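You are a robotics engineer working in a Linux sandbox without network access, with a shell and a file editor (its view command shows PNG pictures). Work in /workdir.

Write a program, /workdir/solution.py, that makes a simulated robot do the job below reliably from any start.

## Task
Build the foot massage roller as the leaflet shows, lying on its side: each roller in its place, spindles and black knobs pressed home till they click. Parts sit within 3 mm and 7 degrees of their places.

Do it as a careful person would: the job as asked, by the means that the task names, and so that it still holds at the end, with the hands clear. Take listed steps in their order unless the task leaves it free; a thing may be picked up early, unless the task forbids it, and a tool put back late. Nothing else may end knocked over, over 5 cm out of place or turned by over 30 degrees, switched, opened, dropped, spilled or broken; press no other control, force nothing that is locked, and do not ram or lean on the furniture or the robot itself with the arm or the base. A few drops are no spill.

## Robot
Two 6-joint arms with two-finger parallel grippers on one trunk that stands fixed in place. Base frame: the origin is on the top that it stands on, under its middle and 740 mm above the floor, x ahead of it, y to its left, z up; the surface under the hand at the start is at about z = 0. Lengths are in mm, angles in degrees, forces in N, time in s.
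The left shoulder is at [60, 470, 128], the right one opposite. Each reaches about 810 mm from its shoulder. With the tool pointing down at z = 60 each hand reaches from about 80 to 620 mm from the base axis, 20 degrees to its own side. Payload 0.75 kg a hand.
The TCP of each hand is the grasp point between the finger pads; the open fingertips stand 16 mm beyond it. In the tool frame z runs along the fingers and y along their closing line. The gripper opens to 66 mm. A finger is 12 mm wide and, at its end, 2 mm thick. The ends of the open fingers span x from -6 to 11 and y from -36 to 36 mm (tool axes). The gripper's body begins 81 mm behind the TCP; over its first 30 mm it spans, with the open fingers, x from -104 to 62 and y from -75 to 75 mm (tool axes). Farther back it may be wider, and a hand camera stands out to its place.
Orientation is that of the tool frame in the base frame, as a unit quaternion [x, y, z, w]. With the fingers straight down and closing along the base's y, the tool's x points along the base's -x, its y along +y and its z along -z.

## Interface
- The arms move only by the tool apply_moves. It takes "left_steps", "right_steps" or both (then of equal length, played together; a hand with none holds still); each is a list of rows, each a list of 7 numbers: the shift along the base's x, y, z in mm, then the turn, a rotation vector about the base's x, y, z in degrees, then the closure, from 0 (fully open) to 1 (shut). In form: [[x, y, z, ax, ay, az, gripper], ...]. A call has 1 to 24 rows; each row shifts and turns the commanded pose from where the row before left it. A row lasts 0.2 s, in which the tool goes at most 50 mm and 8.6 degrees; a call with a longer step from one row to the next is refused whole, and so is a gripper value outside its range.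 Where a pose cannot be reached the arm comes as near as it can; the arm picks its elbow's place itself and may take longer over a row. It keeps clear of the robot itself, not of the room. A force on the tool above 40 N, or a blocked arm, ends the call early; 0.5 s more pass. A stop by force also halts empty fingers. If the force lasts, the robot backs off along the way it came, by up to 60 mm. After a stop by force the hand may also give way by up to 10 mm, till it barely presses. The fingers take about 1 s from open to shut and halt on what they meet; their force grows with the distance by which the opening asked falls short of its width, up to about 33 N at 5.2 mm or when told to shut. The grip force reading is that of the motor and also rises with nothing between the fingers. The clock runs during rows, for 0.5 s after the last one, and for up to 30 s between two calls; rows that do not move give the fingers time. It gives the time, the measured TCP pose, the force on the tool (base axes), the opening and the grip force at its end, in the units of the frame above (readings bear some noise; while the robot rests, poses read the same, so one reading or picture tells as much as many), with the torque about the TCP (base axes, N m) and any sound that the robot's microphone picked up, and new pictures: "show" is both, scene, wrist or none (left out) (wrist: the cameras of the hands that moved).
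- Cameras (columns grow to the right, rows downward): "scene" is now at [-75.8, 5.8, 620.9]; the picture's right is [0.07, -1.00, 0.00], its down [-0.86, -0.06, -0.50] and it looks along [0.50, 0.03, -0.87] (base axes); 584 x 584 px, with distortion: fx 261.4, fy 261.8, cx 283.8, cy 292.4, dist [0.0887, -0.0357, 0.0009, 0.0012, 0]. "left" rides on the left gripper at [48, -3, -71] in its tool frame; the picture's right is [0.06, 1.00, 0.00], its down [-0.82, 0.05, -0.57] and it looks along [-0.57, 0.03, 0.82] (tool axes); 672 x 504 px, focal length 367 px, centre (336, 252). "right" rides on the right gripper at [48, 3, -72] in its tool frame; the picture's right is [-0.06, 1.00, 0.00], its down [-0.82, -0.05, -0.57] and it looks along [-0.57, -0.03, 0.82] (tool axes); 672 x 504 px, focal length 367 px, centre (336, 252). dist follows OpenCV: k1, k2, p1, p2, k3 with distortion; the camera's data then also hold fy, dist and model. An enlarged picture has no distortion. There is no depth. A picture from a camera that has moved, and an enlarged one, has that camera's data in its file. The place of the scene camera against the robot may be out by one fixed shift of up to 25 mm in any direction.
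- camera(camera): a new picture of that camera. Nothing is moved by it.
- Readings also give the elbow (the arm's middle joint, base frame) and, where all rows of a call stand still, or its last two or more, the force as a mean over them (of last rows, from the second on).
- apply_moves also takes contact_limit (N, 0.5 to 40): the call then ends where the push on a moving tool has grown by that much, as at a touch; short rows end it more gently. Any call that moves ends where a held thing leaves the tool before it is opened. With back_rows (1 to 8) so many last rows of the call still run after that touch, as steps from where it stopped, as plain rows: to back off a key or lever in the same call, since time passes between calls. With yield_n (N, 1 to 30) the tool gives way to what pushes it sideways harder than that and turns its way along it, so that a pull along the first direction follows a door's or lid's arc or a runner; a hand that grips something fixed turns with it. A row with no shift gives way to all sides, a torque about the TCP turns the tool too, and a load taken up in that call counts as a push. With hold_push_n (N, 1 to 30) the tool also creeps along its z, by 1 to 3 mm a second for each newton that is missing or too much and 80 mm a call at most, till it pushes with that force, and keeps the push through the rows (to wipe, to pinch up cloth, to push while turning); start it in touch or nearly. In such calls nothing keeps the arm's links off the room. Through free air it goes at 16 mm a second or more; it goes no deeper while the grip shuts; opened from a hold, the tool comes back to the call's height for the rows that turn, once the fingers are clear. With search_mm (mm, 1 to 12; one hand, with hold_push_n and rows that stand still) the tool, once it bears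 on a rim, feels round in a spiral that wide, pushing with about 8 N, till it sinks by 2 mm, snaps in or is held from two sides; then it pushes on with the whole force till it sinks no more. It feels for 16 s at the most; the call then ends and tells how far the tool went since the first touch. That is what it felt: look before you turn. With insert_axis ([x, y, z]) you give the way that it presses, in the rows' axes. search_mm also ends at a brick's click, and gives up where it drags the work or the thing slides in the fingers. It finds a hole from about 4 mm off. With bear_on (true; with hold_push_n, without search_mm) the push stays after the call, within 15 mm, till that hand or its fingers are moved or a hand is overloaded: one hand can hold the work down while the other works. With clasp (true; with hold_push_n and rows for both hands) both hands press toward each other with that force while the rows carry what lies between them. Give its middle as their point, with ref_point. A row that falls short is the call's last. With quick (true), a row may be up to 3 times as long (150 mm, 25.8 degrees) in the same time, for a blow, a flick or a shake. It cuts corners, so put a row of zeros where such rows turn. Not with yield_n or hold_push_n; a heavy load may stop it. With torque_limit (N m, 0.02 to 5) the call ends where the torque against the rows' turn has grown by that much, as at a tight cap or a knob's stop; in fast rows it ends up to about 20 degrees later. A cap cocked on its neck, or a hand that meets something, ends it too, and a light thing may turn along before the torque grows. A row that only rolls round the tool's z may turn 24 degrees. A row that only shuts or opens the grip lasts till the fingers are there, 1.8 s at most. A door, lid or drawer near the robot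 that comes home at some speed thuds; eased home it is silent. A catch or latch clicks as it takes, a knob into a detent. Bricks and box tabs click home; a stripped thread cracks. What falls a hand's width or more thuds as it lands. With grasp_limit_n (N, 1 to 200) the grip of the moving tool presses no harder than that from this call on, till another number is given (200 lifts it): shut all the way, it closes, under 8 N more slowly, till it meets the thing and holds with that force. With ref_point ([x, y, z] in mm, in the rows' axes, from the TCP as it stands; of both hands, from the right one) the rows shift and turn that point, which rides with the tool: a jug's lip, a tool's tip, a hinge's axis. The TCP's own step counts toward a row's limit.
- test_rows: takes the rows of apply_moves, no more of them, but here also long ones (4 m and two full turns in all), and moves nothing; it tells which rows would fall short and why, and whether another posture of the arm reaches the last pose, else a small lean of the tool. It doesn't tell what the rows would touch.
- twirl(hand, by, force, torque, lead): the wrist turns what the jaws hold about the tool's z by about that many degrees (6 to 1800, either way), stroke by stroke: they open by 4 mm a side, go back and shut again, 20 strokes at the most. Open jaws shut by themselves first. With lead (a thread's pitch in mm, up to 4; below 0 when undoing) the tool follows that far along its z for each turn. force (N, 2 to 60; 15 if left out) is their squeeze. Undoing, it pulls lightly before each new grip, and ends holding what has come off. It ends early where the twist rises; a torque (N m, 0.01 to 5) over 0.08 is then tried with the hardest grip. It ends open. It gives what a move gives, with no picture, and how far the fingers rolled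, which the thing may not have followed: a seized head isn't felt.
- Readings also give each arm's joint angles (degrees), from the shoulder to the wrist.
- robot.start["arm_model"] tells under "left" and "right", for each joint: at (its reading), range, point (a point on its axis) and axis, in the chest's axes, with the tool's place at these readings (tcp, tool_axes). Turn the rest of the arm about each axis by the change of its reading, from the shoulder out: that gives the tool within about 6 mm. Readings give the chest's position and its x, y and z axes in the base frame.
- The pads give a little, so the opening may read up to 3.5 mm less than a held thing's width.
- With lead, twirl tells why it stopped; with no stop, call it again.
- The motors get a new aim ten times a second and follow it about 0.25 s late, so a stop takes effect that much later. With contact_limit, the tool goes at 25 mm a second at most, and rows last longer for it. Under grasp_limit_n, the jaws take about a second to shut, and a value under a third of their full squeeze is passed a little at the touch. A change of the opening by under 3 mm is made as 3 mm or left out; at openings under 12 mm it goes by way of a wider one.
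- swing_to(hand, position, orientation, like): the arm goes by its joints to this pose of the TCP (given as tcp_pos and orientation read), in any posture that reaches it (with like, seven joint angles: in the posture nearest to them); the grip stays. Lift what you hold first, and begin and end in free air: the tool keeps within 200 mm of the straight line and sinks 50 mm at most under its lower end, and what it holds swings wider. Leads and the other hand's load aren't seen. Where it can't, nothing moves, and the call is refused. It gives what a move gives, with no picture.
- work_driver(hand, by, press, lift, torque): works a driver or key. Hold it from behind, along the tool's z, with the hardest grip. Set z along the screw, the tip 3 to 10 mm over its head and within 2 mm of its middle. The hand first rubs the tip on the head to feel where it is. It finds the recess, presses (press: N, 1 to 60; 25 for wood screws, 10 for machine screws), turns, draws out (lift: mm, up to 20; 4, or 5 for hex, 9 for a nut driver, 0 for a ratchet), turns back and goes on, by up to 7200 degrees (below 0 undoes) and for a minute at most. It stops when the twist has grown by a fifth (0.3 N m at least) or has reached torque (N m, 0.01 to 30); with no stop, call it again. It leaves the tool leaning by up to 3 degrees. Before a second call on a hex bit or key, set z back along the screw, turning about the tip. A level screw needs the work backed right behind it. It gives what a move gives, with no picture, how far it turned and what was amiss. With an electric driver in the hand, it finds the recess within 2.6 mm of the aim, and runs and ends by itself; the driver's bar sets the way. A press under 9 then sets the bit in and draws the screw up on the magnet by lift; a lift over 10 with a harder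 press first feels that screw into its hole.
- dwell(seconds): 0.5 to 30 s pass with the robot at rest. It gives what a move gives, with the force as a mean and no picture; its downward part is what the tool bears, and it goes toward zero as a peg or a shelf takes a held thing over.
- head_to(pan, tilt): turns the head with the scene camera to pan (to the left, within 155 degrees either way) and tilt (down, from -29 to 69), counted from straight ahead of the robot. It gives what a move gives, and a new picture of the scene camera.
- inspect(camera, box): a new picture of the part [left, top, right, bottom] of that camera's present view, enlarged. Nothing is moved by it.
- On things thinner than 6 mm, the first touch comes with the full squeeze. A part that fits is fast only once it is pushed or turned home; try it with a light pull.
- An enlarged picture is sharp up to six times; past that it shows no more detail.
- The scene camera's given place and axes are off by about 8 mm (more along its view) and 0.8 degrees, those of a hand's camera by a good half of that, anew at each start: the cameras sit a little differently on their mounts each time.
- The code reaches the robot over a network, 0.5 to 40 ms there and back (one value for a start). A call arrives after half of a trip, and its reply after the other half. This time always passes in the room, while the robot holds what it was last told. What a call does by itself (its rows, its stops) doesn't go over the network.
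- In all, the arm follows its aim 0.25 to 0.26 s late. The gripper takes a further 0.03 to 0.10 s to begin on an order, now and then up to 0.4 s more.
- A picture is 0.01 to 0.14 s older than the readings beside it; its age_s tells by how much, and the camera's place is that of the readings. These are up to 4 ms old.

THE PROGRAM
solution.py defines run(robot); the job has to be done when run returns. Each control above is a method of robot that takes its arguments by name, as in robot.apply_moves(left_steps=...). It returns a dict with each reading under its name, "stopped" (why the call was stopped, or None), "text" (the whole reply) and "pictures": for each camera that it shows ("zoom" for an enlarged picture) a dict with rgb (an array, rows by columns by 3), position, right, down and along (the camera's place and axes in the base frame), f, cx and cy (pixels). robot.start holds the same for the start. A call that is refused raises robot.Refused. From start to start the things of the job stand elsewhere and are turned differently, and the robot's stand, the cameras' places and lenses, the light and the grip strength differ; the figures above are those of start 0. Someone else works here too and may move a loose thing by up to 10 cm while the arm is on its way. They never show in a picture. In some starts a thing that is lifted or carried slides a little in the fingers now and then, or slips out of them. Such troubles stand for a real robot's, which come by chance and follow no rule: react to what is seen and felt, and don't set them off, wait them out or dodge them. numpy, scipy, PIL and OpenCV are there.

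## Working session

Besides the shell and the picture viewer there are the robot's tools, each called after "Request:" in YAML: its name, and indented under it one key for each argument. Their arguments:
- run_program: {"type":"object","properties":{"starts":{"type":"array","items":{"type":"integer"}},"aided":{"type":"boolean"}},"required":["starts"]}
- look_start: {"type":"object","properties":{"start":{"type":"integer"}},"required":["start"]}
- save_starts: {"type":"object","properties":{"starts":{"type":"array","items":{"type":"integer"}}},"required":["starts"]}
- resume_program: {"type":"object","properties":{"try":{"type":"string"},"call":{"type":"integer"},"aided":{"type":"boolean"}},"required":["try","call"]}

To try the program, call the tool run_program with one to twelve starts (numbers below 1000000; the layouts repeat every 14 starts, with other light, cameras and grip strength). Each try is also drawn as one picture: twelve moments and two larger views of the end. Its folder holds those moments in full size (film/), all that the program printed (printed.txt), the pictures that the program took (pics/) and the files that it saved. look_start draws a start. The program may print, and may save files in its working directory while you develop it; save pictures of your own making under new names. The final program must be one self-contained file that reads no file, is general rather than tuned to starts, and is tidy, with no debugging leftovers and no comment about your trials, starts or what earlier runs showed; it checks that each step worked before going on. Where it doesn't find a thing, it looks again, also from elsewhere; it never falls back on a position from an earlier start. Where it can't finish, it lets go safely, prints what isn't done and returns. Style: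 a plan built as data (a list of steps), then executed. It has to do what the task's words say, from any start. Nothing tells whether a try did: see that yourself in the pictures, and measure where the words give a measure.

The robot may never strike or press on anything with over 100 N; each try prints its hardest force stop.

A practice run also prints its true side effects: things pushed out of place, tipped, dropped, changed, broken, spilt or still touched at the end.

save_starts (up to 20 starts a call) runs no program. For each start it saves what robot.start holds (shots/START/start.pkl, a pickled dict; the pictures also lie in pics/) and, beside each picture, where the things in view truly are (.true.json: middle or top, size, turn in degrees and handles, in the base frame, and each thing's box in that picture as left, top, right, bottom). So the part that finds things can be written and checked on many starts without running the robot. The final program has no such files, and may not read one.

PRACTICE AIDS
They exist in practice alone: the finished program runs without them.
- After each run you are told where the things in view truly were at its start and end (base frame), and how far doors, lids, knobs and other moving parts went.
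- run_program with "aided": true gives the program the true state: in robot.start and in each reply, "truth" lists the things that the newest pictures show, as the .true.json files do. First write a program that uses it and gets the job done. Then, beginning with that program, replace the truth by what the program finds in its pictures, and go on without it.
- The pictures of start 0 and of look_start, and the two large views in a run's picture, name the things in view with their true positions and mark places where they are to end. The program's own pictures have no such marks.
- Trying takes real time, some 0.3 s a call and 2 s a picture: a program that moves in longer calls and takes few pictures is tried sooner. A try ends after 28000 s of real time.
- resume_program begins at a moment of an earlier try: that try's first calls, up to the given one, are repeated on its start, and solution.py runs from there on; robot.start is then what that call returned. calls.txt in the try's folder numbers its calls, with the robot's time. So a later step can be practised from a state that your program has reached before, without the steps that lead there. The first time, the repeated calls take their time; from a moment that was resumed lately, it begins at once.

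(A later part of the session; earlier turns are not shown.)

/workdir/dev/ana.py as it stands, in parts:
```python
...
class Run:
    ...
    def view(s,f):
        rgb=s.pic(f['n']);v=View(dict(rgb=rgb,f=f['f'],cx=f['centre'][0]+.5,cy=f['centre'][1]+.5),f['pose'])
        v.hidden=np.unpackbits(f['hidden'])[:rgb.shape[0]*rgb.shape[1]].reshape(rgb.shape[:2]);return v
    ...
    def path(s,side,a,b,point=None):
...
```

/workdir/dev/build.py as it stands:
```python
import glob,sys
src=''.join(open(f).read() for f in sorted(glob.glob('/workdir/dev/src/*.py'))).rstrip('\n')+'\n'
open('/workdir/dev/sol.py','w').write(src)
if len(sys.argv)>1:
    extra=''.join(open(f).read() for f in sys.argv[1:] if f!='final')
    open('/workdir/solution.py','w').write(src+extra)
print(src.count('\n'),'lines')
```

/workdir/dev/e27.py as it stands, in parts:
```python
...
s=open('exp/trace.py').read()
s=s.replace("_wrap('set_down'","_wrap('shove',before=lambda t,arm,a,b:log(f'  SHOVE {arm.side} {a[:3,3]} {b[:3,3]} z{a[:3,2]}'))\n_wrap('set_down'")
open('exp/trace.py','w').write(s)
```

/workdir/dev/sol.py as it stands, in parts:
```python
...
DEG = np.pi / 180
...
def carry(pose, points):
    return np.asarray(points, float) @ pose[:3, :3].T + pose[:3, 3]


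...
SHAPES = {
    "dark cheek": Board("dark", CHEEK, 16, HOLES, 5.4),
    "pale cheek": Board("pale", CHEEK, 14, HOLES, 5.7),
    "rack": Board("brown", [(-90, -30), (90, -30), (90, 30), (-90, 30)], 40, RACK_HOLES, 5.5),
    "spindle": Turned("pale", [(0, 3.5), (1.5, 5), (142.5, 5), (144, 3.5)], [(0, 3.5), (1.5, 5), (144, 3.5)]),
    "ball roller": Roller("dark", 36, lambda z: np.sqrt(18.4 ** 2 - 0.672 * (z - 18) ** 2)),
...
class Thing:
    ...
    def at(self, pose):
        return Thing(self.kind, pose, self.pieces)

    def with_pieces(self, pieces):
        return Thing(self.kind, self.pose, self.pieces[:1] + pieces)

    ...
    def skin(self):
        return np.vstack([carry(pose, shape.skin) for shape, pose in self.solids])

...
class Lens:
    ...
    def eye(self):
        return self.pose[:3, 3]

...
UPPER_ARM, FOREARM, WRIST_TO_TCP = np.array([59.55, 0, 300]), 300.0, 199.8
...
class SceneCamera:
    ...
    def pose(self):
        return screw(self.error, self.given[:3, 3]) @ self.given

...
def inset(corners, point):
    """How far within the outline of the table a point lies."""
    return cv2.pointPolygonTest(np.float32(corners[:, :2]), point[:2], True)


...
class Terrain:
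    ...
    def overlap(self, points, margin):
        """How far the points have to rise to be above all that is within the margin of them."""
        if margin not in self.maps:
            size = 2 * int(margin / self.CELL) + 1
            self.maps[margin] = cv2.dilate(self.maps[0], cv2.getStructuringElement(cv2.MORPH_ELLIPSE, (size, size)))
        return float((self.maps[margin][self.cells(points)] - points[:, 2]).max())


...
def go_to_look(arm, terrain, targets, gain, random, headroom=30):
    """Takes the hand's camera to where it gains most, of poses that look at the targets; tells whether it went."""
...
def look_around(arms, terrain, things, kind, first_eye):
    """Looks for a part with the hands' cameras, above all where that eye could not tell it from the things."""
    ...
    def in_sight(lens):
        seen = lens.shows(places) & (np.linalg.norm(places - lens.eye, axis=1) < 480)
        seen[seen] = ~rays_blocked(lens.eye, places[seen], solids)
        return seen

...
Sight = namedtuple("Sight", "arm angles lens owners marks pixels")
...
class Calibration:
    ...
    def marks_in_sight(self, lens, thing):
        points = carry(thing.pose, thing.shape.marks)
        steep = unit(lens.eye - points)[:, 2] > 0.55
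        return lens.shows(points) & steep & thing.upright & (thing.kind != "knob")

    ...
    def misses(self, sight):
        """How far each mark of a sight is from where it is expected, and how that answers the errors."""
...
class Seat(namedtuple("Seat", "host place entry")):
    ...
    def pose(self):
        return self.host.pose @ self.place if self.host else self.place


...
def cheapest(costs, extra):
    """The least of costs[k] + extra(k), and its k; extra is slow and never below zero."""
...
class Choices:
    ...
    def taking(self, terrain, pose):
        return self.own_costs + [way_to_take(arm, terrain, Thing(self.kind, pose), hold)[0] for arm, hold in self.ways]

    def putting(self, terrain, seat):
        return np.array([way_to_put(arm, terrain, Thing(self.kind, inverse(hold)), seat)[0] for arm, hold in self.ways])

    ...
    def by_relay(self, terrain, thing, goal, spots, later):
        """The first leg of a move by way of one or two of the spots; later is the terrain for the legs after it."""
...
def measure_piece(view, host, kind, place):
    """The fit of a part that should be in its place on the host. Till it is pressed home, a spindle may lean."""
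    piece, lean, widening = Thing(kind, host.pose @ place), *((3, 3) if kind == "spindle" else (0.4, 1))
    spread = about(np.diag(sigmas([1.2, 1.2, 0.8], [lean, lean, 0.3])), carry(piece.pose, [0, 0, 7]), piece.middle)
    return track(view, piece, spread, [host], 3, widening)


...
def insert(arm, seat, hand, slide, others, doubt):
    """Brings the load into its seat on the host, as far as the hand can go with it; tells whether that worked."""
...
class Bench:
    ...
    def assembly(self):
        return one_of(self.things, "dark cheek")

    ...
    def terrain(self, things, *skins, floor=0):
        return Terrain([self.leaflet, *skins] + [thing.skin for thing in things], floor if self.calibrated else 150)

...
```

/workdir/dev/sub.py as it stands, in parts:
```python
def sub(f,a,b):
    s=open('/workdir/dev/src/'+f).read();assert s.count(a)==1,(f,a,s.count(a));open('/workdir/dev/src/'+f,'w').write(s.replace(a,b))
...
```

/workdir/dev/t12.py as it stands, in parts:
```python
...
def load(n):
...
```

```bash
cd /workdir/dev; cp -r src src_bak5; awk 'length>120 {print FILENAME": "FNR": "; print $0}' src/*.py; cat sub.py; python3 -m pyflakes sol.py 2>&1 | head
```

```text
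src/10_shapes.py: 45: 
        telling = (abs(np.gradient(normals[:, 0])) > 1e-4) | (np.arange(len(wall)) % 14 == 0)  # few where it is straight
src/30_arm.py: 47: 
        rates = np.vstack([np.eye(6), self.rates(angles, tcp[:3, 3]), self.rates(angles, points[2])[:3] * (np.arange(6) < 2)])
src/30_arm.py: 80: 
        x, y, z = np.moveaxis(tcp[..., :3, 3] - WRIST_TO_TCP * tcp[..., :3, 2] - self.shoulder - self.errors[18:], -1, 0)
src/40_survey.py: 98: 
    thickness = cv2.distanceTransform(mask, cv2.DIST_L2, 3)[mask > 0] * ((points - view.eye) @ view.pose[:3, 2]) / view.focal
src/40_survey.py: 200: 
        known = [thing.at(moved @ thing.pose) if thing.kind == "spindle" and thing.upright else thing for thing in known]
src/50_routes.py: 53: 
    count = int(max(length / 22, abs(last - first)[3:].max() / (4 * DEG), abs(last - first)[[0, 5]].sum() / (6 * DEG))) + 2
src/50_routes.py: 125: 
            if not found and go_to_look(arm, terrain, targets, lambda _, lens, __: unseen @ in_sight(lens) / 40, random):
src/60_calibration.py: 41: 
        self.sights.append(Sight(arm, arm and arm.angles, view.lens, np.array(owners), np.array(marks), np.array(pixels)))
src/60_calibration.py: 64: 
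            self.state = self.state + self.covariance @ (rates.T @ (weights * misses.ravel()) - self.state / self.priors ** 2)
src/60_calibration.py: 91: 
        points = np.vstack([carry(thing.pose, thing.shape.marks)[self.marks_in_sight(lens, thing)] for thing in self.things])
src/70_planning.py: 98: 
    return next((cost for margin, cost in ((16, 0), (8, 0.8), (4, 3)) if terrain.overlap(points, margin) < -0.3), np.inf)
src/70_planning.py: 214: 
        return inset(corners, pose[:3, 3]) > 110 and terrain.overlap(carry(pose, SHAPES[kind].skin[::23]) * [1, 1, 0], 22) < 1
src/90_job.py: 33: 
        return self.stock - Counter([kind for kind, _ in self.pieces] + [arm.load.kind for arm in self.arms if arm.load])
src/90_job.py: 65: 
        fit, believed = measure_piece(view, self.assembly.with_pieces(earlier), kind, place), len(self.pieces) > len(earlier)
src/90_job.py: 76: 
            found = look_around(self.arms, self.terrain(self.things, floor=55), self.things, kind, self.scene.pose[:3, 3])
src/90_job.py: 106: 
                options.append(choices.by_relay(self.terrain(others), thing, goal, spots, self.terrain(others, *future)))
src/90_job.py: 261: 
        _, best = cheapest(list(map(cost, sites)), lambda k: min(taking + choices.putting(fixed, sites[k])) - taking.min())
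src/90_job.py: 326: 
STACKS = [["ball", "ribbed", "ball"], ["ribbed", "studded", "ribbed"], ["spool", "spool"], ["studded", "ball", "studded"]]
def sub(f,a,b):
    s=open('/workdir/dev/src/'+f).read();assert s.count(a)==1,(f,a,s.count(a));open('/workdir/dev/src/'+f,'w').write(s.replace(a,b))
def between(f,a,b,new):
    s=open('/workdir/dev/src/'+f).read();i=s.index(a);j=s.index(b,i) if b else len(s);open('/workdir/dev/src/'+f,'w').write(s[:i]+new+s[j:])
python3.13: No module named pyflakes
```

```bash
cd /workdir; grep -v "settled\|dip \|wiggle" runs/053_start139/trace.txt | grep -n -i "setback\|slip\|SETBACK\|lost\|does not\|no way" | head -30; cat runs/053_start139/printed.txt | head -20
```

```text
18: 108   255   SETBACK the pale cheek slipped out of the fingers
laying out the parts: the pale cheek slipped out of the fingers
The foot massage roller is built.
```

```bash
cd /workdir; grep -v "settled\|dip \|wiggle" runs/053_start139/trace.txt | cut -c1-170 | sed -n 1,75p
```

```text
   5     6   survey 22 missing {} lying [] cheek [137.6   2.    0. ] pieces 0
   5     6 STEP finding the parts (cpu 6 mem 201)
  71   140   survey 22 missing {} lying [] cheek [140.8  -3.1   0. ] pieces 0
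  71   140 STEP laying out the parts (cpu 26 mem 224)
  71   140   move ribbed roller [ 75.6 -56.2  18. ] right tilt48 J[  69.    35.7   89.9   41.1   83.2 -130.3] -> None [244.8 148.3   0. ]
  76   177     spot ribbed roller e0.63 c0.79 s1.00 d[-0.1  0.6 -0.1][-0.1  0.   0. ]
  78   180     spot ribbed roller e0.70 c0.78 s1.00 d[-0.1  0.1  0.1][ 0.  0. -0.]
  81   185    took gap 32.8
  85   191     measure_load ribbed roller e0.84 c0.74 s0.72 d[0.1 0.2 0.4][0.5 0.3 0. ]
  87   195    lowered miss[-0.6  0.5 -0.8 -0.6  0.1  0.4] F2.3 J[ 62.7  47.7  66.4  54.3  44.  -79.6]
  96   207   survey 22 missing {} lying [] cheek [140.8  -3.1   0. ] pieces 0
  96   207 STEP laying out the parts (cpu 56 mem 224)
  96   207   move pale cheek [247.7  -7.8   6.9] right tilt0 J[ 68.3  35.6  76.8   0.5  66.1 -34.3] -> None [ 260.9 -363.1    0. ]
 100   244     spot pale cheek e0.94 c0.93 s0.70 d[-0.1  0.5 -0.3][ 0.1  0.1 -0. ]
 102   247     spot pale cheek e0.94 c0.93 s0.69 d[0.  0.2 0.3][0.1 0.  0. ]
 107   253    took gap 42.0
 108   255    ! None stopped in row 5 (right hand): the held thing left the tool; the commanded pose is now the measured one
 108   255   SETBACK the pale cheek slipped out of the fingers
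 112   262   survey 22 missing {} lying [] cheek [140.8  -3.1   0. ] pieces 0
 112   262 STEP laying out the parts (cpu 90 mem 225)
 112   262   move pale cheek [248.7  -8.6   7. ] right tilt0 J[ 68.2  35.5  77.    0.4  66.  -35.5] -> None [ 255.7 -365.3    0. ]
 116   300     spot pale cheek e0.94 c0.93 s0.70 d[ 0.2  0.4 -0.3][0.1 0.1 0. ]
 118   303     spot pale cheek e0.93 c0.95 s0.66 d[ 0.2 -0.1 -0.4][0.  0.1 0.1]
 122   309    took gap 42.0
 126   317     measure_load pale cheek e0.87 c0.83 s0.63 d[ 0.4 -0.5  1.2][ 0.4 -0.4 -0.2]
 128   320    lowered miss[ 0.2  0.4  0.1 -0.2  0.  -0.1] F2.9 J[ 28.   -8.3 143.4   0.4  44.   56. ]
 135   328   survey 22 missing {} lying [] cheek [140.8  -3.1   0. ] pieces 0
 135   328 STEP laying out the parts (cpu 125 mem 225)
 135   328   move dark cheek [140.8  -3.1   8. ] left tilt30 J[-74.3  20.4 109.5 -32.9  28.3  60.2] -> None [235.   0.   0.]
 139   340     spot dark cheek e0.88 c0.91 s0.77 d[ 0.2 -0.8 -1.2][-0.1  0.   0.3]
 141   343     spot dark cheek e0.94 c0.93 s0.66 d[0.1 0.5 0.6][ 0.1  0.  -0.1]
 146   349    took gap 42.2
 149   352     measure_load dark cheek e0.91 c0.95 s0.57 d[ 0.5  0.1 -1. ][ 0.2 -0.2 -0. ]
 151   356    lowered miss[-0.3  0.1  0.4  0.  -0.4 -0.2] F2.3 J[-61.8  24.9 102.1 -34.7  35.7  69.1]
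 158   365   survey 22 missing {} lying [] cheek [234.9  -0.5  -0. ] pieces 0
 158   365 STEP laying out the parts (cpu 131 mem 225)
 160   365   survey 22 missing {} lying [] cheek [234.9  -0.5  -0. ] pieces 0
 160   365 STEP spindle 4 (cpu 144 mem 225)
 160   365   move spindle [  37.1 -257.4   78.2] right tilt30 J[  67.8  -19.1  147.6   36.2   56.8 -109. ] -> dark cheek [254.3  71.9   5.5]
 164   391     spot spindle e0.94 c0.70 s1.00 d[ 0.2  0.3 -0.4][-0.   0.4 -0. ]
 166   393     spot spindle e0.96 c0.77 s0.72 d[-0.5  0.1 -0.2][-0.  -0.4  0. ]
 169   398    took gap 8.4
 173   405     measure_load spindle e0.93 c0.66 s0.33 d[ 0.6 -0.5 -0. ][-0.2  0.2  0. ]
 173   405       swing [-0.1  0.3 -0. ][-0.2 -0.  -0. ] tip [280.3  70.6  28. ]
 173   405     measure_host dark cheek e0.91 c0.92 s0.18 d[ 0.1 -0.4 -0.6][-0.1 -0.   0.2]
 201   432    enter True miss[ 0.6  0.5  4.6  0.1  0.1 -0.2] F3.0
 203   434    lowered miss[ 0.   0.4 -1.2  0.4  0.1 -0.2] F2.5 J[ 62.3  35.4  72.9  28.9  54.7 -61.5]
 207   438    bottomed miss[ 0.4 -2.   0.2 -0.5 -0.2 -0.1] F2.0
 216   450     measure_piece spindle e0.80 c0.93 s1.00 d[-0.   0.2  0. ][-0.1 -0.   0. ]
 216   450   survey 21 missing {} lying [] cheek [234.5  -0.9  -0.1] pieces 1
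 216   450 STEP pressing home spindle 4 (cpu 150 mem 228)
 220   460     measure_host dark cheek e0.90 c0.94 s0.59 d[ 0.1 -0.5 -1. ][-0.1  0.   0.1]
 220   460     measure_piece spindle e0.82 c0.68 s1.00 d[-0.2  0.2  0.1][ 0.2 -0.   0. ]
 224   464    bear_down left [254.4  71.6 149.8] J[-64.4  18.6  76.8   1.7  85.4  15.2] F3.8
 228   468    ! snap None
 234   476   survey 21 missing {} lying [] cheek [234.5  -0.7  -0.1] pieces 1
 234   476 STEP spindle 3 (cpu 153 mem 228)
 234   476   move spindle [  36.6 -213.3   78.2] right tilt30 J[ 74.2 -17.7 146.5  40.2  43.8 -88.5] -> dark cheek [236.2  24.7   5.4]
 238   487     spot spindle e0.90 c0.80 s1.00 d[ 0.   0.4 -0.4][-0.2 -0.1 -0. ]
 240   489     spot spindle e0.94 c0.82 s0.74 d[ 0.2 -0.1 -0. ][-0.  0. -0.]
 244   495    took gap 8.4
 248   501     measure_load spindle e0.94 c0.68 s0.31 d[ 0.1  0.4 -0. ][-0.7 -0.2  0. ]
 248   501       swing [-0.2  0.3 -0. ][-0.3 -0.2 -0. ] tip [263.1  23.5  30.2]
 248   501     measure_host dark cheek e0.93 c0.76 s0.41 d[-0.6  0.3 -0.8][-0.1  0.   0.3]
 257   511    enter True miss[-0.   0.1  5.9  0.8  0.2 -0.1] F2.8
 259   513    lowered miss[-0.2 -0.2 -0.7  0.9  0.2 -0.2] F2.1 J[ 60.3  29.2  84.2  33.1  56.2 -76.2]
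 261   515    bottomed miss[ 0.9  0.5 -0.2 -0.3 -0.5  0.2] F-0.7
 270   527     measure_piece spindle e0.86 c0.94 s1.00 d[-0. -0. -0.][-0.1 -0.1  0. ]
 270   527   survey 20 missing {} lying [] cheek [234.1  -1.4  -0.1] pieces 2
 270   527 STEP pressing home spindle 3 (cpu 159 mem 234)
 274   536     measure_host dark cheek e0.88 c0.84 s0.41 d[ 0.1 -0.4 -0.5][-0.   0.  -0.2]
 274   536     measure_piece spindle e0.85 c0.81 s1.00 d[-0.4  0.1  0.1][ 0.2 -0.1  0. ]
 282   545    bear_down left [236.2  22.7 150.1] J[-69.2  26.   65.2   1.8  89.1  60.3] F2.4
 287   549    ! snap None
 293   558   survey 20 missing {} lying [] cheek [233.8  -0.5  -0.1] pieces 2
```

```bash
cd /workdir/dev; cat src/80_handling.py
```

```text
# ---------------------------------------------------------------- taking, seating and pressing

GOOD_FIT = 0.55
TOUCH = 26  # N, the push at which a way that should be free is given up


def spot(arm, thing, others):
    """Where the hand's camera sees a thing that should be about where it was."""
    racked = thing.kind == "spindle" and thing.upright  # it may lean, and has the colour of the rack behind it
    raised = isinstance(thing.shape, Board) and thing.middle[2] > 11
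    height, lean = (4, 3) if raised else (1.2, 1.5 if racked else 0.4)
    yaw = 2 if isinstance(thing.shape, Board) else 0.1 if abs(thing.pose[2, 2]) > 0.9 else 5
    view = arm.look()
    fit = track(view, thing, np.diag(sigmas([3, 3, height], [lean, lean, yaw])), others, 2, 1 if raised else 2.5)
    if fit.edges < 0.6 and isinstance(thing.shape, Turned) and thing.kind != "spindle":
        rival = identify(view, thing.kind, fit.thing.middle, 0, others, 1)
        if rival.merit > max(fit.merit + 0.12, GOOD_FIT):
            raise Gone(thing, rival.thing)
    return fit.thing if fit.merit > GOOD_FIT or (racked and fit.edges > 0.45) else None


def take(arm, terrain, leg, others):
    """Takes a part up, if the hand's camera finds it where it should be."""
    thing, grip = leg.thing, GRIPS[leg.thing.kind]
    arm.grip(grip.opening)
    travel(arm, terrain, thing.pose @ leg.grasp @ shift(z=-STAND_OFF))
    for back in (32, 3):
        thing = spot(arm, thing, others)
        if thing is None or np.linalg.norm(thing.middle - leg.thing.middle) > 12:
            raise Gone(leg.thing, thing)
        goal = thing.pose @ leg.grasp
        arm.line(goal @ shift(z=-back), 12, contact_limit=TOUCH)
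        arm.settle(goal @ shift(z=-back), sigmas(2, 1.5))
    arm.settle(goal, sigmas(0.8, 1))
    if np.any(abs(arm.miss(goal)) > sigmas(3, 3)):
        raise Setback(f"the fingers do not get round the {thing.kind}")
    arm.grip(0)
    if not 0.65 * grip.width < arm.gap < grip.width + 4:
        arm.grip(grip.opening)
        raise Setback(f"the fingers missed the {thing.kind}")
    arm.load = thing.at(inverse(leg.hold))


def fit_held_spindle(view, expected, axis, spread, others):
    """The fit of a spindle in the fingers. Little but its far end tells how it has swung about that axis."""
    lengthwise = np.r_[expected.pose[:3, 2], 0, 0, 0]
    spread = spread - 0.7 * np.outer(lengthwise, lengthwise @ spread)
    rough = track(view, expected, spread, others, 3, 2.5).thing
    near, far = sorted([0, rough.shape.height], key=lambda z: np.linalg.norm(carry(rough.pose, [0, 0, z]) - view.eye))

    def rated(swing):
        guess = rough.at(screw(np.r_[0, 0, 0, axis * swing * DEG], carry(rough.pose, [0, 0, near])) @ rough.pose)
        fit = fit_edges(view, guess, guess, spread, others)
        middle, tip = view.project(carry(fit.thing.pose, [rough.shape.middle, [0, 0, far]]))
        ahead = unit(tip - middle)
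        end = tip + ahead * ((view.project(fit.thing.skin[::7]) - tip) @ ahead).max()
        inside, outside = sample(view.mask("pale", 1), end + np.outer([-5, 4], ahead), 0.3)
        slid = abs((fit.thing.middle - expected.middle) @ lengthwise[:3])
        return fit.edges + 0.4 * (inside - outside) - 0.012 * slid, fit

    return max(map(rated, span(-5, 5, 0.5)), key=lambda rating: rating[0])[1]


def measure_load(arm, view, others):
    """Finds how the part sits in the fingers, in which it may have slid or swung."""
    hand, load = arm.hand, arm.load.at(arm.hand @ arm.load.pose)
    give = np.kron(np.eye(2), hand[:3, :3]) @ np.diag(sigmas([3, 1, 3], [1, 4, 1]))
    spread = about(give, carry(hand, [0, 0, -5]), load.middle)
    if load.kind == "spindle":
        fit = fit_held_spindle(view, load, hand[:3, 1], spread, others)
    else:
        fit = track(view, load, spread, others, 3)
    if fit.merit < 0.5:
        raise Setback(f"the {load.kind} is not to be made out in the fingers")
    arm.load = fit.thing.at(inverse(hand) @ fit.thing.pose)
    return fit.thing


def measure_piece(view, host, kind, place):
    """The fit of a part that should be in its place on the host. Till it is pressed home, a spindle may lean."""
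    piece, lean, widening = Thing(kind, host.pose @ place), *((3, 3) if kind == "spindle" else (0.4, 1))
    spread = about(np.diag(sigmas([1.2, 1.2, 0.8], [lean, lean, 0.3])), carry(piece.pose, [0, 0, 7]), piece.middle)
    return track(view, piece, spread, [host], 3, widening)


def measure_host(view, host, others):
    """Where the hand's camera sees the thing that is worked on."""
    fit = track(view, host, np.diag(sigmas([2.5, 2.5, 1.2], [0.3, 0.3, 0.8])), others, 2, 4)
    if (fit.merit < 0.42 and fit.match < 0.7) or np.linalg.norm(fit.thing.middle - host.middle) > 12:
        raise Setback(f"the {host.kind} is not where it was")
    return fit.thing


def viewpoint(arm, terrain, hand, host, marks):
    """A pose near that one from which the hand's camera sees the marks past the fingers and their load."""
    lens, skin, landmarks = arm.lens(), moving_skin(arm.gap, arm.load), host.skin[::97]
    targets = np.vstack([mark + [0, 0, 1] + ring(8, 0, 5)[0] for mark in marks])

    def cost(offset):
        pose = shift(*offset) @ hand
        points = carry(pose, skin)
        if arm.leeway(pose) < -1 or terrain.overlap(points, 12) > -6 or terrain.overlap(points - offset / 2, 2) > 0:
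            return np.inf
        lens.pose = pose @ arm.camera_on_hand
        solids = host.solids + (arm.load.at(pose @ arm.load.pose).solids if arm.load else [])
        seen = lens.shows(targets) & ~rays_blocked(lens.eye, targets, solids)
        return np.linalg.norm(offset) / 150 - seen.mean() - min(5 * lens.shows(landmarks).mean(), 0.6)

    return shift(*min(grid(span(-48, 48, 12), span(-48, 48, 12), [0, 25]), key=cost)) @ hand


def aligned(hand, load, pose):
    """The pose nearest to the hand's in which its load is in that pose."""
    if isinstance(load.shape, Board):
        return pose @ inverse(load.pose)
    axes = inverse(pose) @ hand @ load.pose
    if axes[2, 2] < 0:
        pose = pose @ shift(z=load.shape.height) @ turn("y", 180)
        axes = inverse(pose) @ hand @ load.pose
    return pose @ turn("z", np.arctan2(axes[1, 0] - axes[0, 1], axes[0, 0] + axes[1, 1]) / DEG) @ inverse(load.pose)


def enter(arm, goal, entry, doubt):
    """Feeds the load into or onto its guide; tells whether it went.

    Where it lands on the rim, it is lifted and aimed anew, nearer to the camera or farther off by that doubt.
    """
    tip = arm.load.pose[:3, 3]
    tolerance = sigmas([0.45, 0.45, 0.9], [0.7, 0.7, 0.3 if isinstance(arm.load.shape, Board) else 4])
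    ahead = unit((carry(goal, tip) - carry(goal, arm.camera_on_hand[:3, 3])) * [1, 1, 0])

    def depth():
        return arm.miss(mouth, tip)[2]

    arm.line(shift(z=entry + 10) @ goal)
    for offset in (0, 0, doubt, -doubt):
        arc, mouth = arm.shoulder_arc(tip), shift(*offset * ahead) @ shift(z=entry) @ goal
        arm.settle(shift(*2 * arc / arc[2]) @ mouth, tolerance, tip)
        for _ in range(2):
            if depth() < 1:
                arm.dip(tip, 5.5 - depth())
        for _ in range(3):
            if 0.6 < depth() < 3.5:
                arm.nudge(shift(z=-7) @ mouth, tip, tolerance, free=False)
        if depth() >= 3.5:
            return True
        for _ in range(3):
            if depth() > -1:
                arm.dip(tip, -3.5)
    return False


def lower(arm, goal):
    """Lowers the load straight down; tells how far short of the goal it stays."""
    tip = arm.load.pose[:3, 3]
    while (left := -arm.miss(goal, tip)[2]) > 8:
        arm.line(shift(z=max(left - 35, 3)) @ goal, 8, contact_limit=TOUCH)
        if -arm.miss(goal, tip)[2] > left - 2:
            return left
    arm.settle(goal, sigmas(1, 1.5), tip, 3)
    return -arm.miss(goal, tip)[2]


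def bottom_out(arm, goal):
    """Feels for the floor of a spindle's hole, which may lie past the goal, and leaves the spindle upright on it."""
    tip = arm.load.pose[:3, 3]
    for _ in range(4):
        past = arm.miss(goal, tip)[2]
        arm.line(shift(z=-past - 4) @ goal)
        if arm.miss(goal, tip)[2] < past + 2.5:
            break
    arm.relax()
    arm.settle(shift(z=-arm.miss(goal, tip)[2]) @ goal, sigmas(1.5, [0.7, 0.7, 4]), tip, 4)


def release(arm):
    arm.relax()
    arm.load, width = None, GRIPS[arm.load.kind].width
    arm.grip(width + PLAY)
    arm.line(shift(z=20) @ arm.hand, 7)


def set_down(arm, terrain):
    """Lowers the load onto whatever is below it, and lets go."""
    clearance = -terrain.overlap(carry(arm.hand, moving_skin(arm.gap, arm.load)), 4)
    with contextlib.suppress(Setback):
        arm.line(shift(z=-max(clearance - 2, 0)) @ arm.hand, 8, contact_limit=TOUCH)
    if arm.load:
        release(arm)


def insert(arm, seat, hand, slide, others, doubt):
    """Brings the load into its seat on the host, as far as the hand can go with it; tells whether that worked."""
    if not enter(arm, aligned(hand, arm.load, seat.pose), seat.entry, doubt):
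        return False
    sunk = arm.load.kind == "spindle"  # its tip is out of sight now
    if not sunk:
        measure_load(arm, arm.look(), others + [seat.host])
    goal = aligned(hand, arm.load, seat.pose)
    off = -arm.miss(goal, arm.load.pose[:3, 3])[:3]
    if np.linalg.norm(off[:2]) > 3 + doubt or off[2] > seat.entry - 1.5:
        return False
    goal = shift(*off[:2], slide) @ goal
    short = lower(arm, goal)
    if sunk:
        bottom_out(arm, goal)
    return arm.clicks or short < max(3, seat.entry - slide - 20)


def put(arm, terrain, seat, others):
    """Seats the load and lets go of it."""
    for doubt in (1, 2, 3, 1, 2):
        cost, hand, slide = way_to_put(arm, terrain, arm.load, seat)
        if np.isinf(cost):
            raise Setback(f"the {arm.load.kind} cannot be seated as it is held")
        above, host = shift(z=seat.entry + 16) @ hand, seat.host
        mouths = carry(shift(z=seat.entry) @ seat.pose, arm.load.shape.marks * [1, 1, 0])
        travel(arm, terrain, viewpoint(arm, terrain, above, host, mouths) if host else shift(z=10) @ above)
        view = arm.look()
        load = measure_load(arm, view, others + [host] * bool(host))
        if host:
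            seat = seat._replace(host=measure_host(view, host, others + [load]))
        goal = aligned(hand, arm.load, seat.pose)
        if np.any(abs(twist_between(hand, goal)[3:]) > 5 * DEG):
            continue
        if insert(arm, seat, hand, slide, others, doubt) if host else lower(arm, goal) < 8:
            release(arm)
            return
        arm.line(shift(z=arm.miss(above)[2]) @ arm.hand, 8)
    raise Setback(f"the {arm.load.kind} does not go into its place")


def shove(terrain, arm, start, end):
    """Pushes a part along the table, slowly, with the shut fingers."""
    arm.grip(0)
    travel(arm, terrain, shift(z=45) @ start)
    arm.settle(shift(z=45) @ start, sigmas(2, 2))
    arm.line(shift(z=4) @ start, 12, contact_limit=TOUCH)
    arm.settle(start, sigmas(1.5, 2))
    arm.line(end, 8, contact_limit=TOUCH)
    arm.line(shift(z=60) @ end, 12)


def way_to_press(arm, terrain, top):
    """The cost of pressing on that point with the lowest edge of the shut fingers, the hand's pose, and the edge."""
    options = list(itertools.product(range(0, 360, 10), (0, 8, 16, 24, 32, 40, 48)))
    edges = np.array([[4.8 * (tilt > 0), 0, 0] for _, tilt in options])
    hands = np.array([shift(*top) @ pointing(*option) @ shift(*-edge) for option, edge in zip(options, edges)])
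    cost, k = cheapest(awkwardness(arm, hands, 40) + 0.3 * (edges[:, 0] > 0),
                       lambda k: tightness(terrain, room_for(arm, shift(z=4) @ hands[k], 0)))
    return cost, hands[k], edges[k]


def press(arms, terrain, assembly, others):
    """Presses the assembly's newest piece down till it clicks."""
    _, *earlier, (kind, place) = assembly.pieces
    top = carry(assembly.pose @ place, [0, 0, SHAPES[kind].height])
    (cost, hand, edge), arm = min(((way_to_press(arm, terrain, top), arm) for arm in arms), key=lambda way: way[0][0])
    if np.isinf(cost):
        raise Setback("no hand can get there to press")
    arm.grip(0)
    travel(arm, terrain, viewpoint(arm, terrain, shift(z=25) @ hand, assembly, [top]))
    view = arm.look()
    host = measure_host(view, assembly.with_pieces(earlier), others + [Thing(kind, assembly.pose @ place)])
    fit = measure_piece(view, host, kind, place)
    if fit.merit < 0.42:
        raise Setback(f"the {kind} is not in its place")
    hand = shift(*(carry(fit.thing.pose, [0, 0, SHAPES[kind].height]) - top)) @ hand
    tolerance = sigmas([0.5, 0.5, 1], [1.5, 1.5, 5])
    arm.line(shift(z=10) @ hand)
    arm.settle(shift(z=3) @ hand, tolerance, edge)
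    arm.nudge(shift(z=-1) @ hand, edge, tolerance)
    arm.bear_down(edge)
    arm.line(shift(z=20) @ hand)
```

```bash
cd /workdir/dev; cat > /tmp/wrap.py <<'EOF'
import sys; sys.path.insert(0,'/workdir/dev')
from sub import sub
sub('10_shapes.py',"""        telling = (abs(np.gradient(normals[:, 0])) > 1e-4) | (np.arange(len(wall)) % 14 == 0)  # few where it is straight
""","""        telling = (abs(np.gradient(normals[:, 0])) > 1e-4) | (np.arange(len(wall)) % 14 == 0)  # few where straight
""")
sub('30_arm.py',"""        rates = np.vstack([np.eye(6), self.rates(angles, tcp[:3, 3]), self.rates(angles, points[2])[:3] * (np.arange(6) < 2)])
""","""        elbow = self.rates(angles, points[2])[:3] * (np.arange(6) < 2)
        rates = np.vstack([np.eye(6), self.rates(angles, tcp[:3, 3]), elbow])
""")
sub('30_arm.py',"""        x, y, z = np.moveaxis(tcp[..., :3, 3] - WRIST_TO_TCP * tcp[..., :3, 2] - self.shoulder - self.errors[18:], -1, 0)
""","""        wrist = tcp[..., :3, 3] - WRIST_TO_TCP * tcp[..., :3, 2]
        x, y, z = np.moveaxis(wrist - self.shoulder - self.errors[18:], -1, 0)
""")
sub('40_survey.py',"""    thickness = cv2.distanceTransform(mask, cv2.DIST_L2, 3)[mask > 0] * ((points - view.eye) @ view.pose[:3, 2]) / view.focal
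""","""    depths = (points - view.eye) @ view.pose[:3, 2]
    thickness = cv2.distanceTransform(mask, cv2.DIST_L2, 3)[mask > 0] * depths / view.focal
""")
sub('40_survey.py',"""        known = [thing.at(moved @ thing.pose) if thing.kind == "spindle" and thing.upright else thing for thing in known]
""","""        known = [thing.at(moved @ thing.pose) if thing.kind == "spindle" and thing.upright else thing
                 for thing in known]
""")
sub('50_routes.py',"""    count = int(max(length / 22, abs(last - first)[3:].max() / (4 * DEG), abs(last - first)[[0, 5]].sum() / (6 * DEG))) + 2
""","""    change = abs(last - first)
    count = int(max(length / 22, change[3:].max() / (4 * DEG), change[[0, 5]].sum() / (6 * DEG))) + 2
""")
sub('50_routes.py',"""            if not found and go_to_look(arm, terrain, targets, lambda _, lens, __: unseen @ in_sight(lens) / 40, random):
""","""            if not found and go_to_look(arm, terrain, targets,
                                        lambda _, lens, __: unseen @ in_sight(lens) / 40, random):
""")
sub('60_calibration.py',"""        self.sights.append(Sight(arm, arm and arm.angles, view.lens, np.array(owners), np.array(marks), np.array(pixels)))
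""","""        self.sights.append(Sight(arm, arm and arm.angles, view.lens, *map(np.array, (owners, marks, pixels))))
""")
sub('60_calibration.py',"""            self.state = self.state + self.covariance @ (rates.T @ (weights * misses.ravel()) - self.state / self.priors ** 2)
""","""            pull = rates.T @ (weights * misses.ravel()) - self.state / self.priors ** 2
            self.state = self.state + self.covariance @ pull
""")
sub('60_calibration.py',"""        points = np.vstack([carry(thing.pose, thing.shape.marks)[self.marks_in_sight(lens, thing)] for thing in self.things])
""","""        points = np.vstack([carry(thing.pose, thing.shape.marks)[self.marks_in_sight(lens, thing)]
                            for thing in self.things])
""")
sub('70_planning.py',"""    return next((cost for margin, cost in ((16, 0), (8, 0.8), (4, 3)) if terrain.overlap(points, margin) < -0.3), np.inf)
""","""    costs = (cost for margin, cost in ((16, 0), (8, 0.8), (4, 3)) if terrain.overlap(points, margin) < -0.3)
    return next(costs, np.inf)
""")
sub('70_planning.py',"""        return inset(corners, pose[:3, 3]) > 110 and terrain.overlap(carry(pose, SHAPES[kind].skin[::23]) * [1, 1, 0], 22) < 1
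""","""        return (inset(corners, pose[:3, 3]) > 110
                and terrain.overlap(carry(pose, SHAPES[kind].skin[::23]) * [1, 1, 0], 22) < 1)
""")
sub('90_job.py',"""        return self.stock - Counter([kind for kind, _ in self.pieces] + [arm.load.kind for arm in self.arms if arm.load])
""","""        held = [arm.load.kind for arm in self.arms if arm.load]
        return self.stock - Counter([kind for kind, _ in self.pieces] + held)
""")
sub('90_job.py',"""        fit, believed = measure_piece(view, self.assembly.with_pieces(earlier), kind, place), len(self.pieces) > len(earlier)
""","""        fit = measure_piece(view, self.assembly.with_pieces(earlier), kind, place)
        believed = len(self.pieces) > len(earlier)
""")
sub('90_job.py',"""            found = look_around(self.arms, self.terrain(self.things, floor=55), self.things, kind, self.scene.pose[:3, 3])
""","""            terrain = self.terrain(self.things, floor=55)
            found = look_around(self.arms, terrain, self.things, kind, self.scene.pose[:3, 3])
""")
sub('90_job.py',"""                options.append(choices.by_relay(self.terrain(others), thing, goal, spots, self.terrain(others, *future)))
""","""                now, then = self.terrain(others), self.terrain(others, *future)
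                options.append(choices.by_relay(now, thing, goal, spots, then))
""")
sub('90_job.py',"""        _, best = cheapest(list(map(cost, sites)), lambda k: min(taking + choices.putting(fixed, sites[k])) - taking.min())
""","""        _, best = cheapest(list(map(cost, sites)),
                           lambda k: min(taking + choices.putting(fixed, sites[k])) - taking.min())
""")
sub('90_job.py',"""STACKS = [["ball", "ribbed", "ball"], ["ribbed", "studded", "ribbed"], ["spool", "spool"], ["studded", "ball", "studded"]]
""","""STACKS = [["ball", "ribbed", "ball"],
          ["ribbed", "studded", "ribbed"],
          ["spool", "spool"],
          ["studded", "ball", "studded"]]
""")
EOF
python3 /tmp/wrap.py; python3 build.py; awk 'length>120 {print FILENAME": "FNR}' src/*.py
sed -n 40,52p src/30_arm.py; sed -n 76,92p src/30_arm.py; sed -n 92,104p src/40_survey.py; sed -n 48,60p src/50_routes.py; sed -n 55,68p src/60_calibration.py
python3 - <<'EOF'
import ast,collections,re
src=open('/workdir/dev/sol.py').read()
t=ast.parse(src)
words=collections.Counter(re.findall(r'[A-Za-z_]\w*',src))
for n in ast.walk(t):
    if isinstance(n,(ast.FunctionDef,ast.ClassDef)) and words[n.name]<2 and not n.name.startswith('__'): print('unused def',n.name)
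    if isinstance(n,ast.Name) and isinstance(n.ctx,ast.Store) and words[n.id]<2: print('unused name',n.id,n.lineno)
    if isinstance(n,ast.Attribute) and isinstance(n.ctx,ast.Store) and words[n.attr]<2: print('unused attr',n.attr,n.lineno)
for f in ast.walk(t):
    if isinstance(f,ast.FunctionDef):
        st=[n.id for n in ast.walk(f) if isinstance(n,ast.Name) and isinstance(n.ctx,ast.Store)]+[a.arg for a in f.args.args]
        ld={n.id for n in ast.walk(f) if isinstance(n,ast.Name) and isinstance(n.ctx,ast.Load)}
        u=[s for s in set(st) if s not in ld and not s.startswith('_') and s!='self']
        if u: print(f.name,u)
EOF
grep -n "print(\|open(\|import " sol.py
```

```text
2287 lines

    def angles_read(self, reply):
        """The joint angles, made finer by the other readings."""
        signs = [self.inward, 1, 1, self.inward, 1, self.inward]
        angles = np.delete(reply[f"{self.side}_joint angles"], 2) * signs * DEG
        tcp, points, _ = self.chain(angles)
        read = frame(Rotation.from_quat(reply[f"{self.side}_orientation"]).as_matrix(), reply[f"{self.side}_tcp_pos"])
        elbow = self.rates(angles, points[2])[:3] * (np.arange(6) < 2)
        rates = np.vstack([np.eye(6), self.rates(angles, tcp[:3, 3]), elbow])
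        misses = np.r_[np.zeros(6), twist_between(tcp, read), reply[f"{self.side}_elbow"] - points[2]]
        noise = np.r_[np.full(6, 0.03 * DEG), sigmas(0.06, 0.04), [0.1] * 3]
        return angles + np.linalg.lstsq(rates / noise[:, None], misses / noise, rcond=None)[0]

        return np.c_[joints, joints * self.weight_torques(angles), mount, np.eye(6, 3)]

    def solve(self, hands):
        """Joint readings for one or many poses of the hand, without the give under weight."""
        tcp = hands @ inverse(FINGERTIP)
        wrist = tcp[..., :3, 3] - WRIST_TO_TCP * tcp[..., :3, 2]
        x, y, z = np.moveaxis(wrist - self.shoulder - self.errors[18:], -1, 0)
        upper, crook = np.linalg.norm(UPPER_ARM), np.arctan2(UPPER_ARM[0], UPPER_ARM[2])
        elbow = np.arccos(np.clip((x * x + y * y + z * z - upper ** 2 - FOREARM ** 2) / (2 * upper * FOREARM), -1, 1))
        lean = np.arctan2(np.hypot(x, y), z) - np.arctan2(FOREARM * np.sin(elbow), upper + FOREARM * np.cos(elbow))
        swing, pitch = np.arctan2(y, x), lean + elbow
        along = np.stack([np.sin(pitch) * np.cos(swing), np.sin(pitch) * np.sin(swing), np.cos(pitch)], -1)
        side = np.stack([-np.sin(swing), np.cos(swing), 0 * swing], -1)
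        rest = np.stack([np.cross(side, along), side, along], -2) @ tcp[..., :3, :3]
        return np.stack([swing, lean - crook, elbow + crook, np.arctan2(rest[..., 1, 2], rest[..., 0, 2]),
                         np.arccos(np.clip(rest[..., 2, 2], -1, 1)),
                         np.arctan2(rest[..., 2, 1], -rest[..., 2, 0])], -1) - self.errors[:6]
    """Where blobs of the shape's colour lie, the thickest first, and which way each stretches."""
    mask = cv2.morphologyEx(np.uint8(view.masks[shape.colour] * table > 0.4), cv2.MORPH_CLOSE, np.ones((3, 3)))
    cv2.drawContours(mask, cv2.findContours(mask, cv2.RETR_EXTERNAL, cv2.CHAIN_APPROX_SIMPLE)[0], -1, 1, -1)
    size = np.sort(shape.high - shape.low)
    pixels = np.argwhere(mask)[:, ::-1]
    points = view.at_height(pixels, size[0] / 2)
    depths = (points - view.eye) @ view.pose[:3, 2]
    thickness = cv2.distanceTransform(mask, cv2.DIST_L2, 3)[mask > 0] * depths / view.focal
    left = thickness > 0.24 * size[1]
    while left.any():
        middle = deepest = points[np.argmax(thickness * left)]
        for _ in range(1 if size[2] < 100 else 4):
            near = np.linalg.norm(points - middle, axis=1) < 0.6 * size[2]
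    """Poses from above the start to above the goal, over and round what is in the way."""
    first, last = arm.solve(start), arm.solve(goal)
    wrist = [0, 0, -WRIST_TO_TCP] - FINGERTIP[:3, 3]
    a, b = carry(start, wrist), carry(goal, wrist)
    length = np.linalg.norm(b - a)
    change = abs(last - first)
    count = int(max(length / 22, change[3:].max() / (4 * DEG), change[[0, 5]].sum() / (6 * DEG))) + 2
    shares = np.linspace(0, 1, count)
    turned = [arm.chain(first + (last - first) * share + arm.errors[:6])[0][:3, :3] for share in shares]
    aside = unit(np.cross([0, 0, 1], b - a))
    slack = max(1.0, 0.3 - min(arm.leeway(start), arm.leeway(goal)))
    routes = []
    for bulge in (0, 0.15, -0.15, 0.3, -0.3):
            row[:, self.places[index]] = own[:, [0, 1, 5]]
        return sight.pixels - lens.project(points), rates

    def adjust(self):
        for tolerance in (100, 20, 5, 2, 1, 1):
            misses, rates = map(np.concatenate, zip(*map(self.misses, self.sights)))
            weights = np.repeat(1 / (1 + (misses ** 2).sum(1) / tolerance ** 2), 2) / 0.5 ** 2
            rates = rates.reshape(len(weights), -1)
            self.covariance = np.linalg.inv(rates.T @ (rates * weights[:, None]) + np.diag(self.priors ** -2))
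            pull = rates.T @ (weights * misses.ravel()) - self.state / self.priors ** 2
            self.state = self.state + self.covariance @ pull
            for arm in self.arms:
                arm.errors = self.state[self.slots[arm]]
            self.scene.error = self.state[self.slots[None]]
6:import contextlib
7:import functools
8:import itertools
9:from collections import Counter, namedtuple
11:import cv2
12:import numpy as np
13:from scipy.spatial.transform import Rotation
2278:            print(f"{step.name}: {setback}")
2287:    print("Not done: " + "; ".join(left) if left else "The foot massage roller is built.")
```

```bash
cd /workdir/dev; sed -n 1,138p src/50_routes.py | grep -n "change"; python3 build.py final; python3 -c "
import importlib.util,sys
sp=importlib.util.spec_from_file_location('s','/workdir/solution.py');m=importlib.util.module_from_spec(sp);sp.loader.exec_module(m);print(len(m.PLAN))"; cmp sol.py ../solution.py && cp ../solution.py final_v1.py; grep -n "#" sol.py | cut -c1-170 | sed 's/^\([0-9]*\):.*#/\1 #/' | head -120
```

```text
53:    change = abs(last - first)
54:    count = int(max(length / 22, change[3:].max() / (4 * DEG), change[[0, 5]].sum() / (6 * DEG))) + 2
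2287 lines
30
38 # ---------------------------------------------------------------- geometry
113 # ---------------------------------------------------------------- shapes of the parts
156 # few where straight
289 # ---------------------------------------------------------------- shape of the hand
290 # The hand's frame has the tool's axes and lies between the very ends of the fingers.
293 # z, x from, x to, y from, y to (y counted from the pad)
296 # rail, its top plate, camera, second camera mount, motor, wrist
318 # ---------------------------------------------------------------- pictures
438 # ---------------------------------------------------------------- fitting a thing to a picture
598 # ---------------------------------------------------------------- the arms
602 # how far a joint trails its aim
604 # N mm / rad
607 # What the readings may be off by: joint zeros, joints giving under weight, the camera's mount, the arm's foot.
720 # the thing in the fingers, in the hand's frame
864 # ---------------------------------------------------------------- finding the things on the table
1106 # ---------------------------------------------------------------- keeping clear of things
1117 # margins, sideways and upward, for a hand on its way
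1118 # sideways margins for a hand that has got into a tight place
1245 # ---------------------------------------------------------------- bringing arms and cameras into one frame
1360 # ---------------------------------------------------------------- choosing how to move a part
1362 # depth: how far the fingers reach past that height
1368 # how much wider than a part the fingers open to leave it
1369 # how far from a part the hand stops to look at it
1370 # how far a held part may stand out sideways with its tip in the picture
1371 # of setting a part down on its way, and of leaving it on its side there
1373 # grasp: the hand on the part before the fingers shut; hold: after
1601 # the rest lies on something
1609 # a push on its face lays it flat
1628 # ---------------------------------------------------------------- taking, seating and pressing
1631 # N, the push at which a way that should be free is given up
1636 # it may lean, and has the colour of the rack behind it
1823 # its tip is out of sight now
1904 # ---------------------------------------------------------------- the bench
1915 # the pieces with the one that was last brought, whether or not it got there
1916 # a part that a hand's camera has seen better than the head's
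2093 # they may not be where they are remembered
2121 # ---------------------------------------------------------------- the steps
2123 # for the dark cheek, well within reach of both hands
2205 # before the work shuts them in
2231 # The rollers on each spindle, from the dark cheek up, as the leaflet shows them.
2262 # at one step
```

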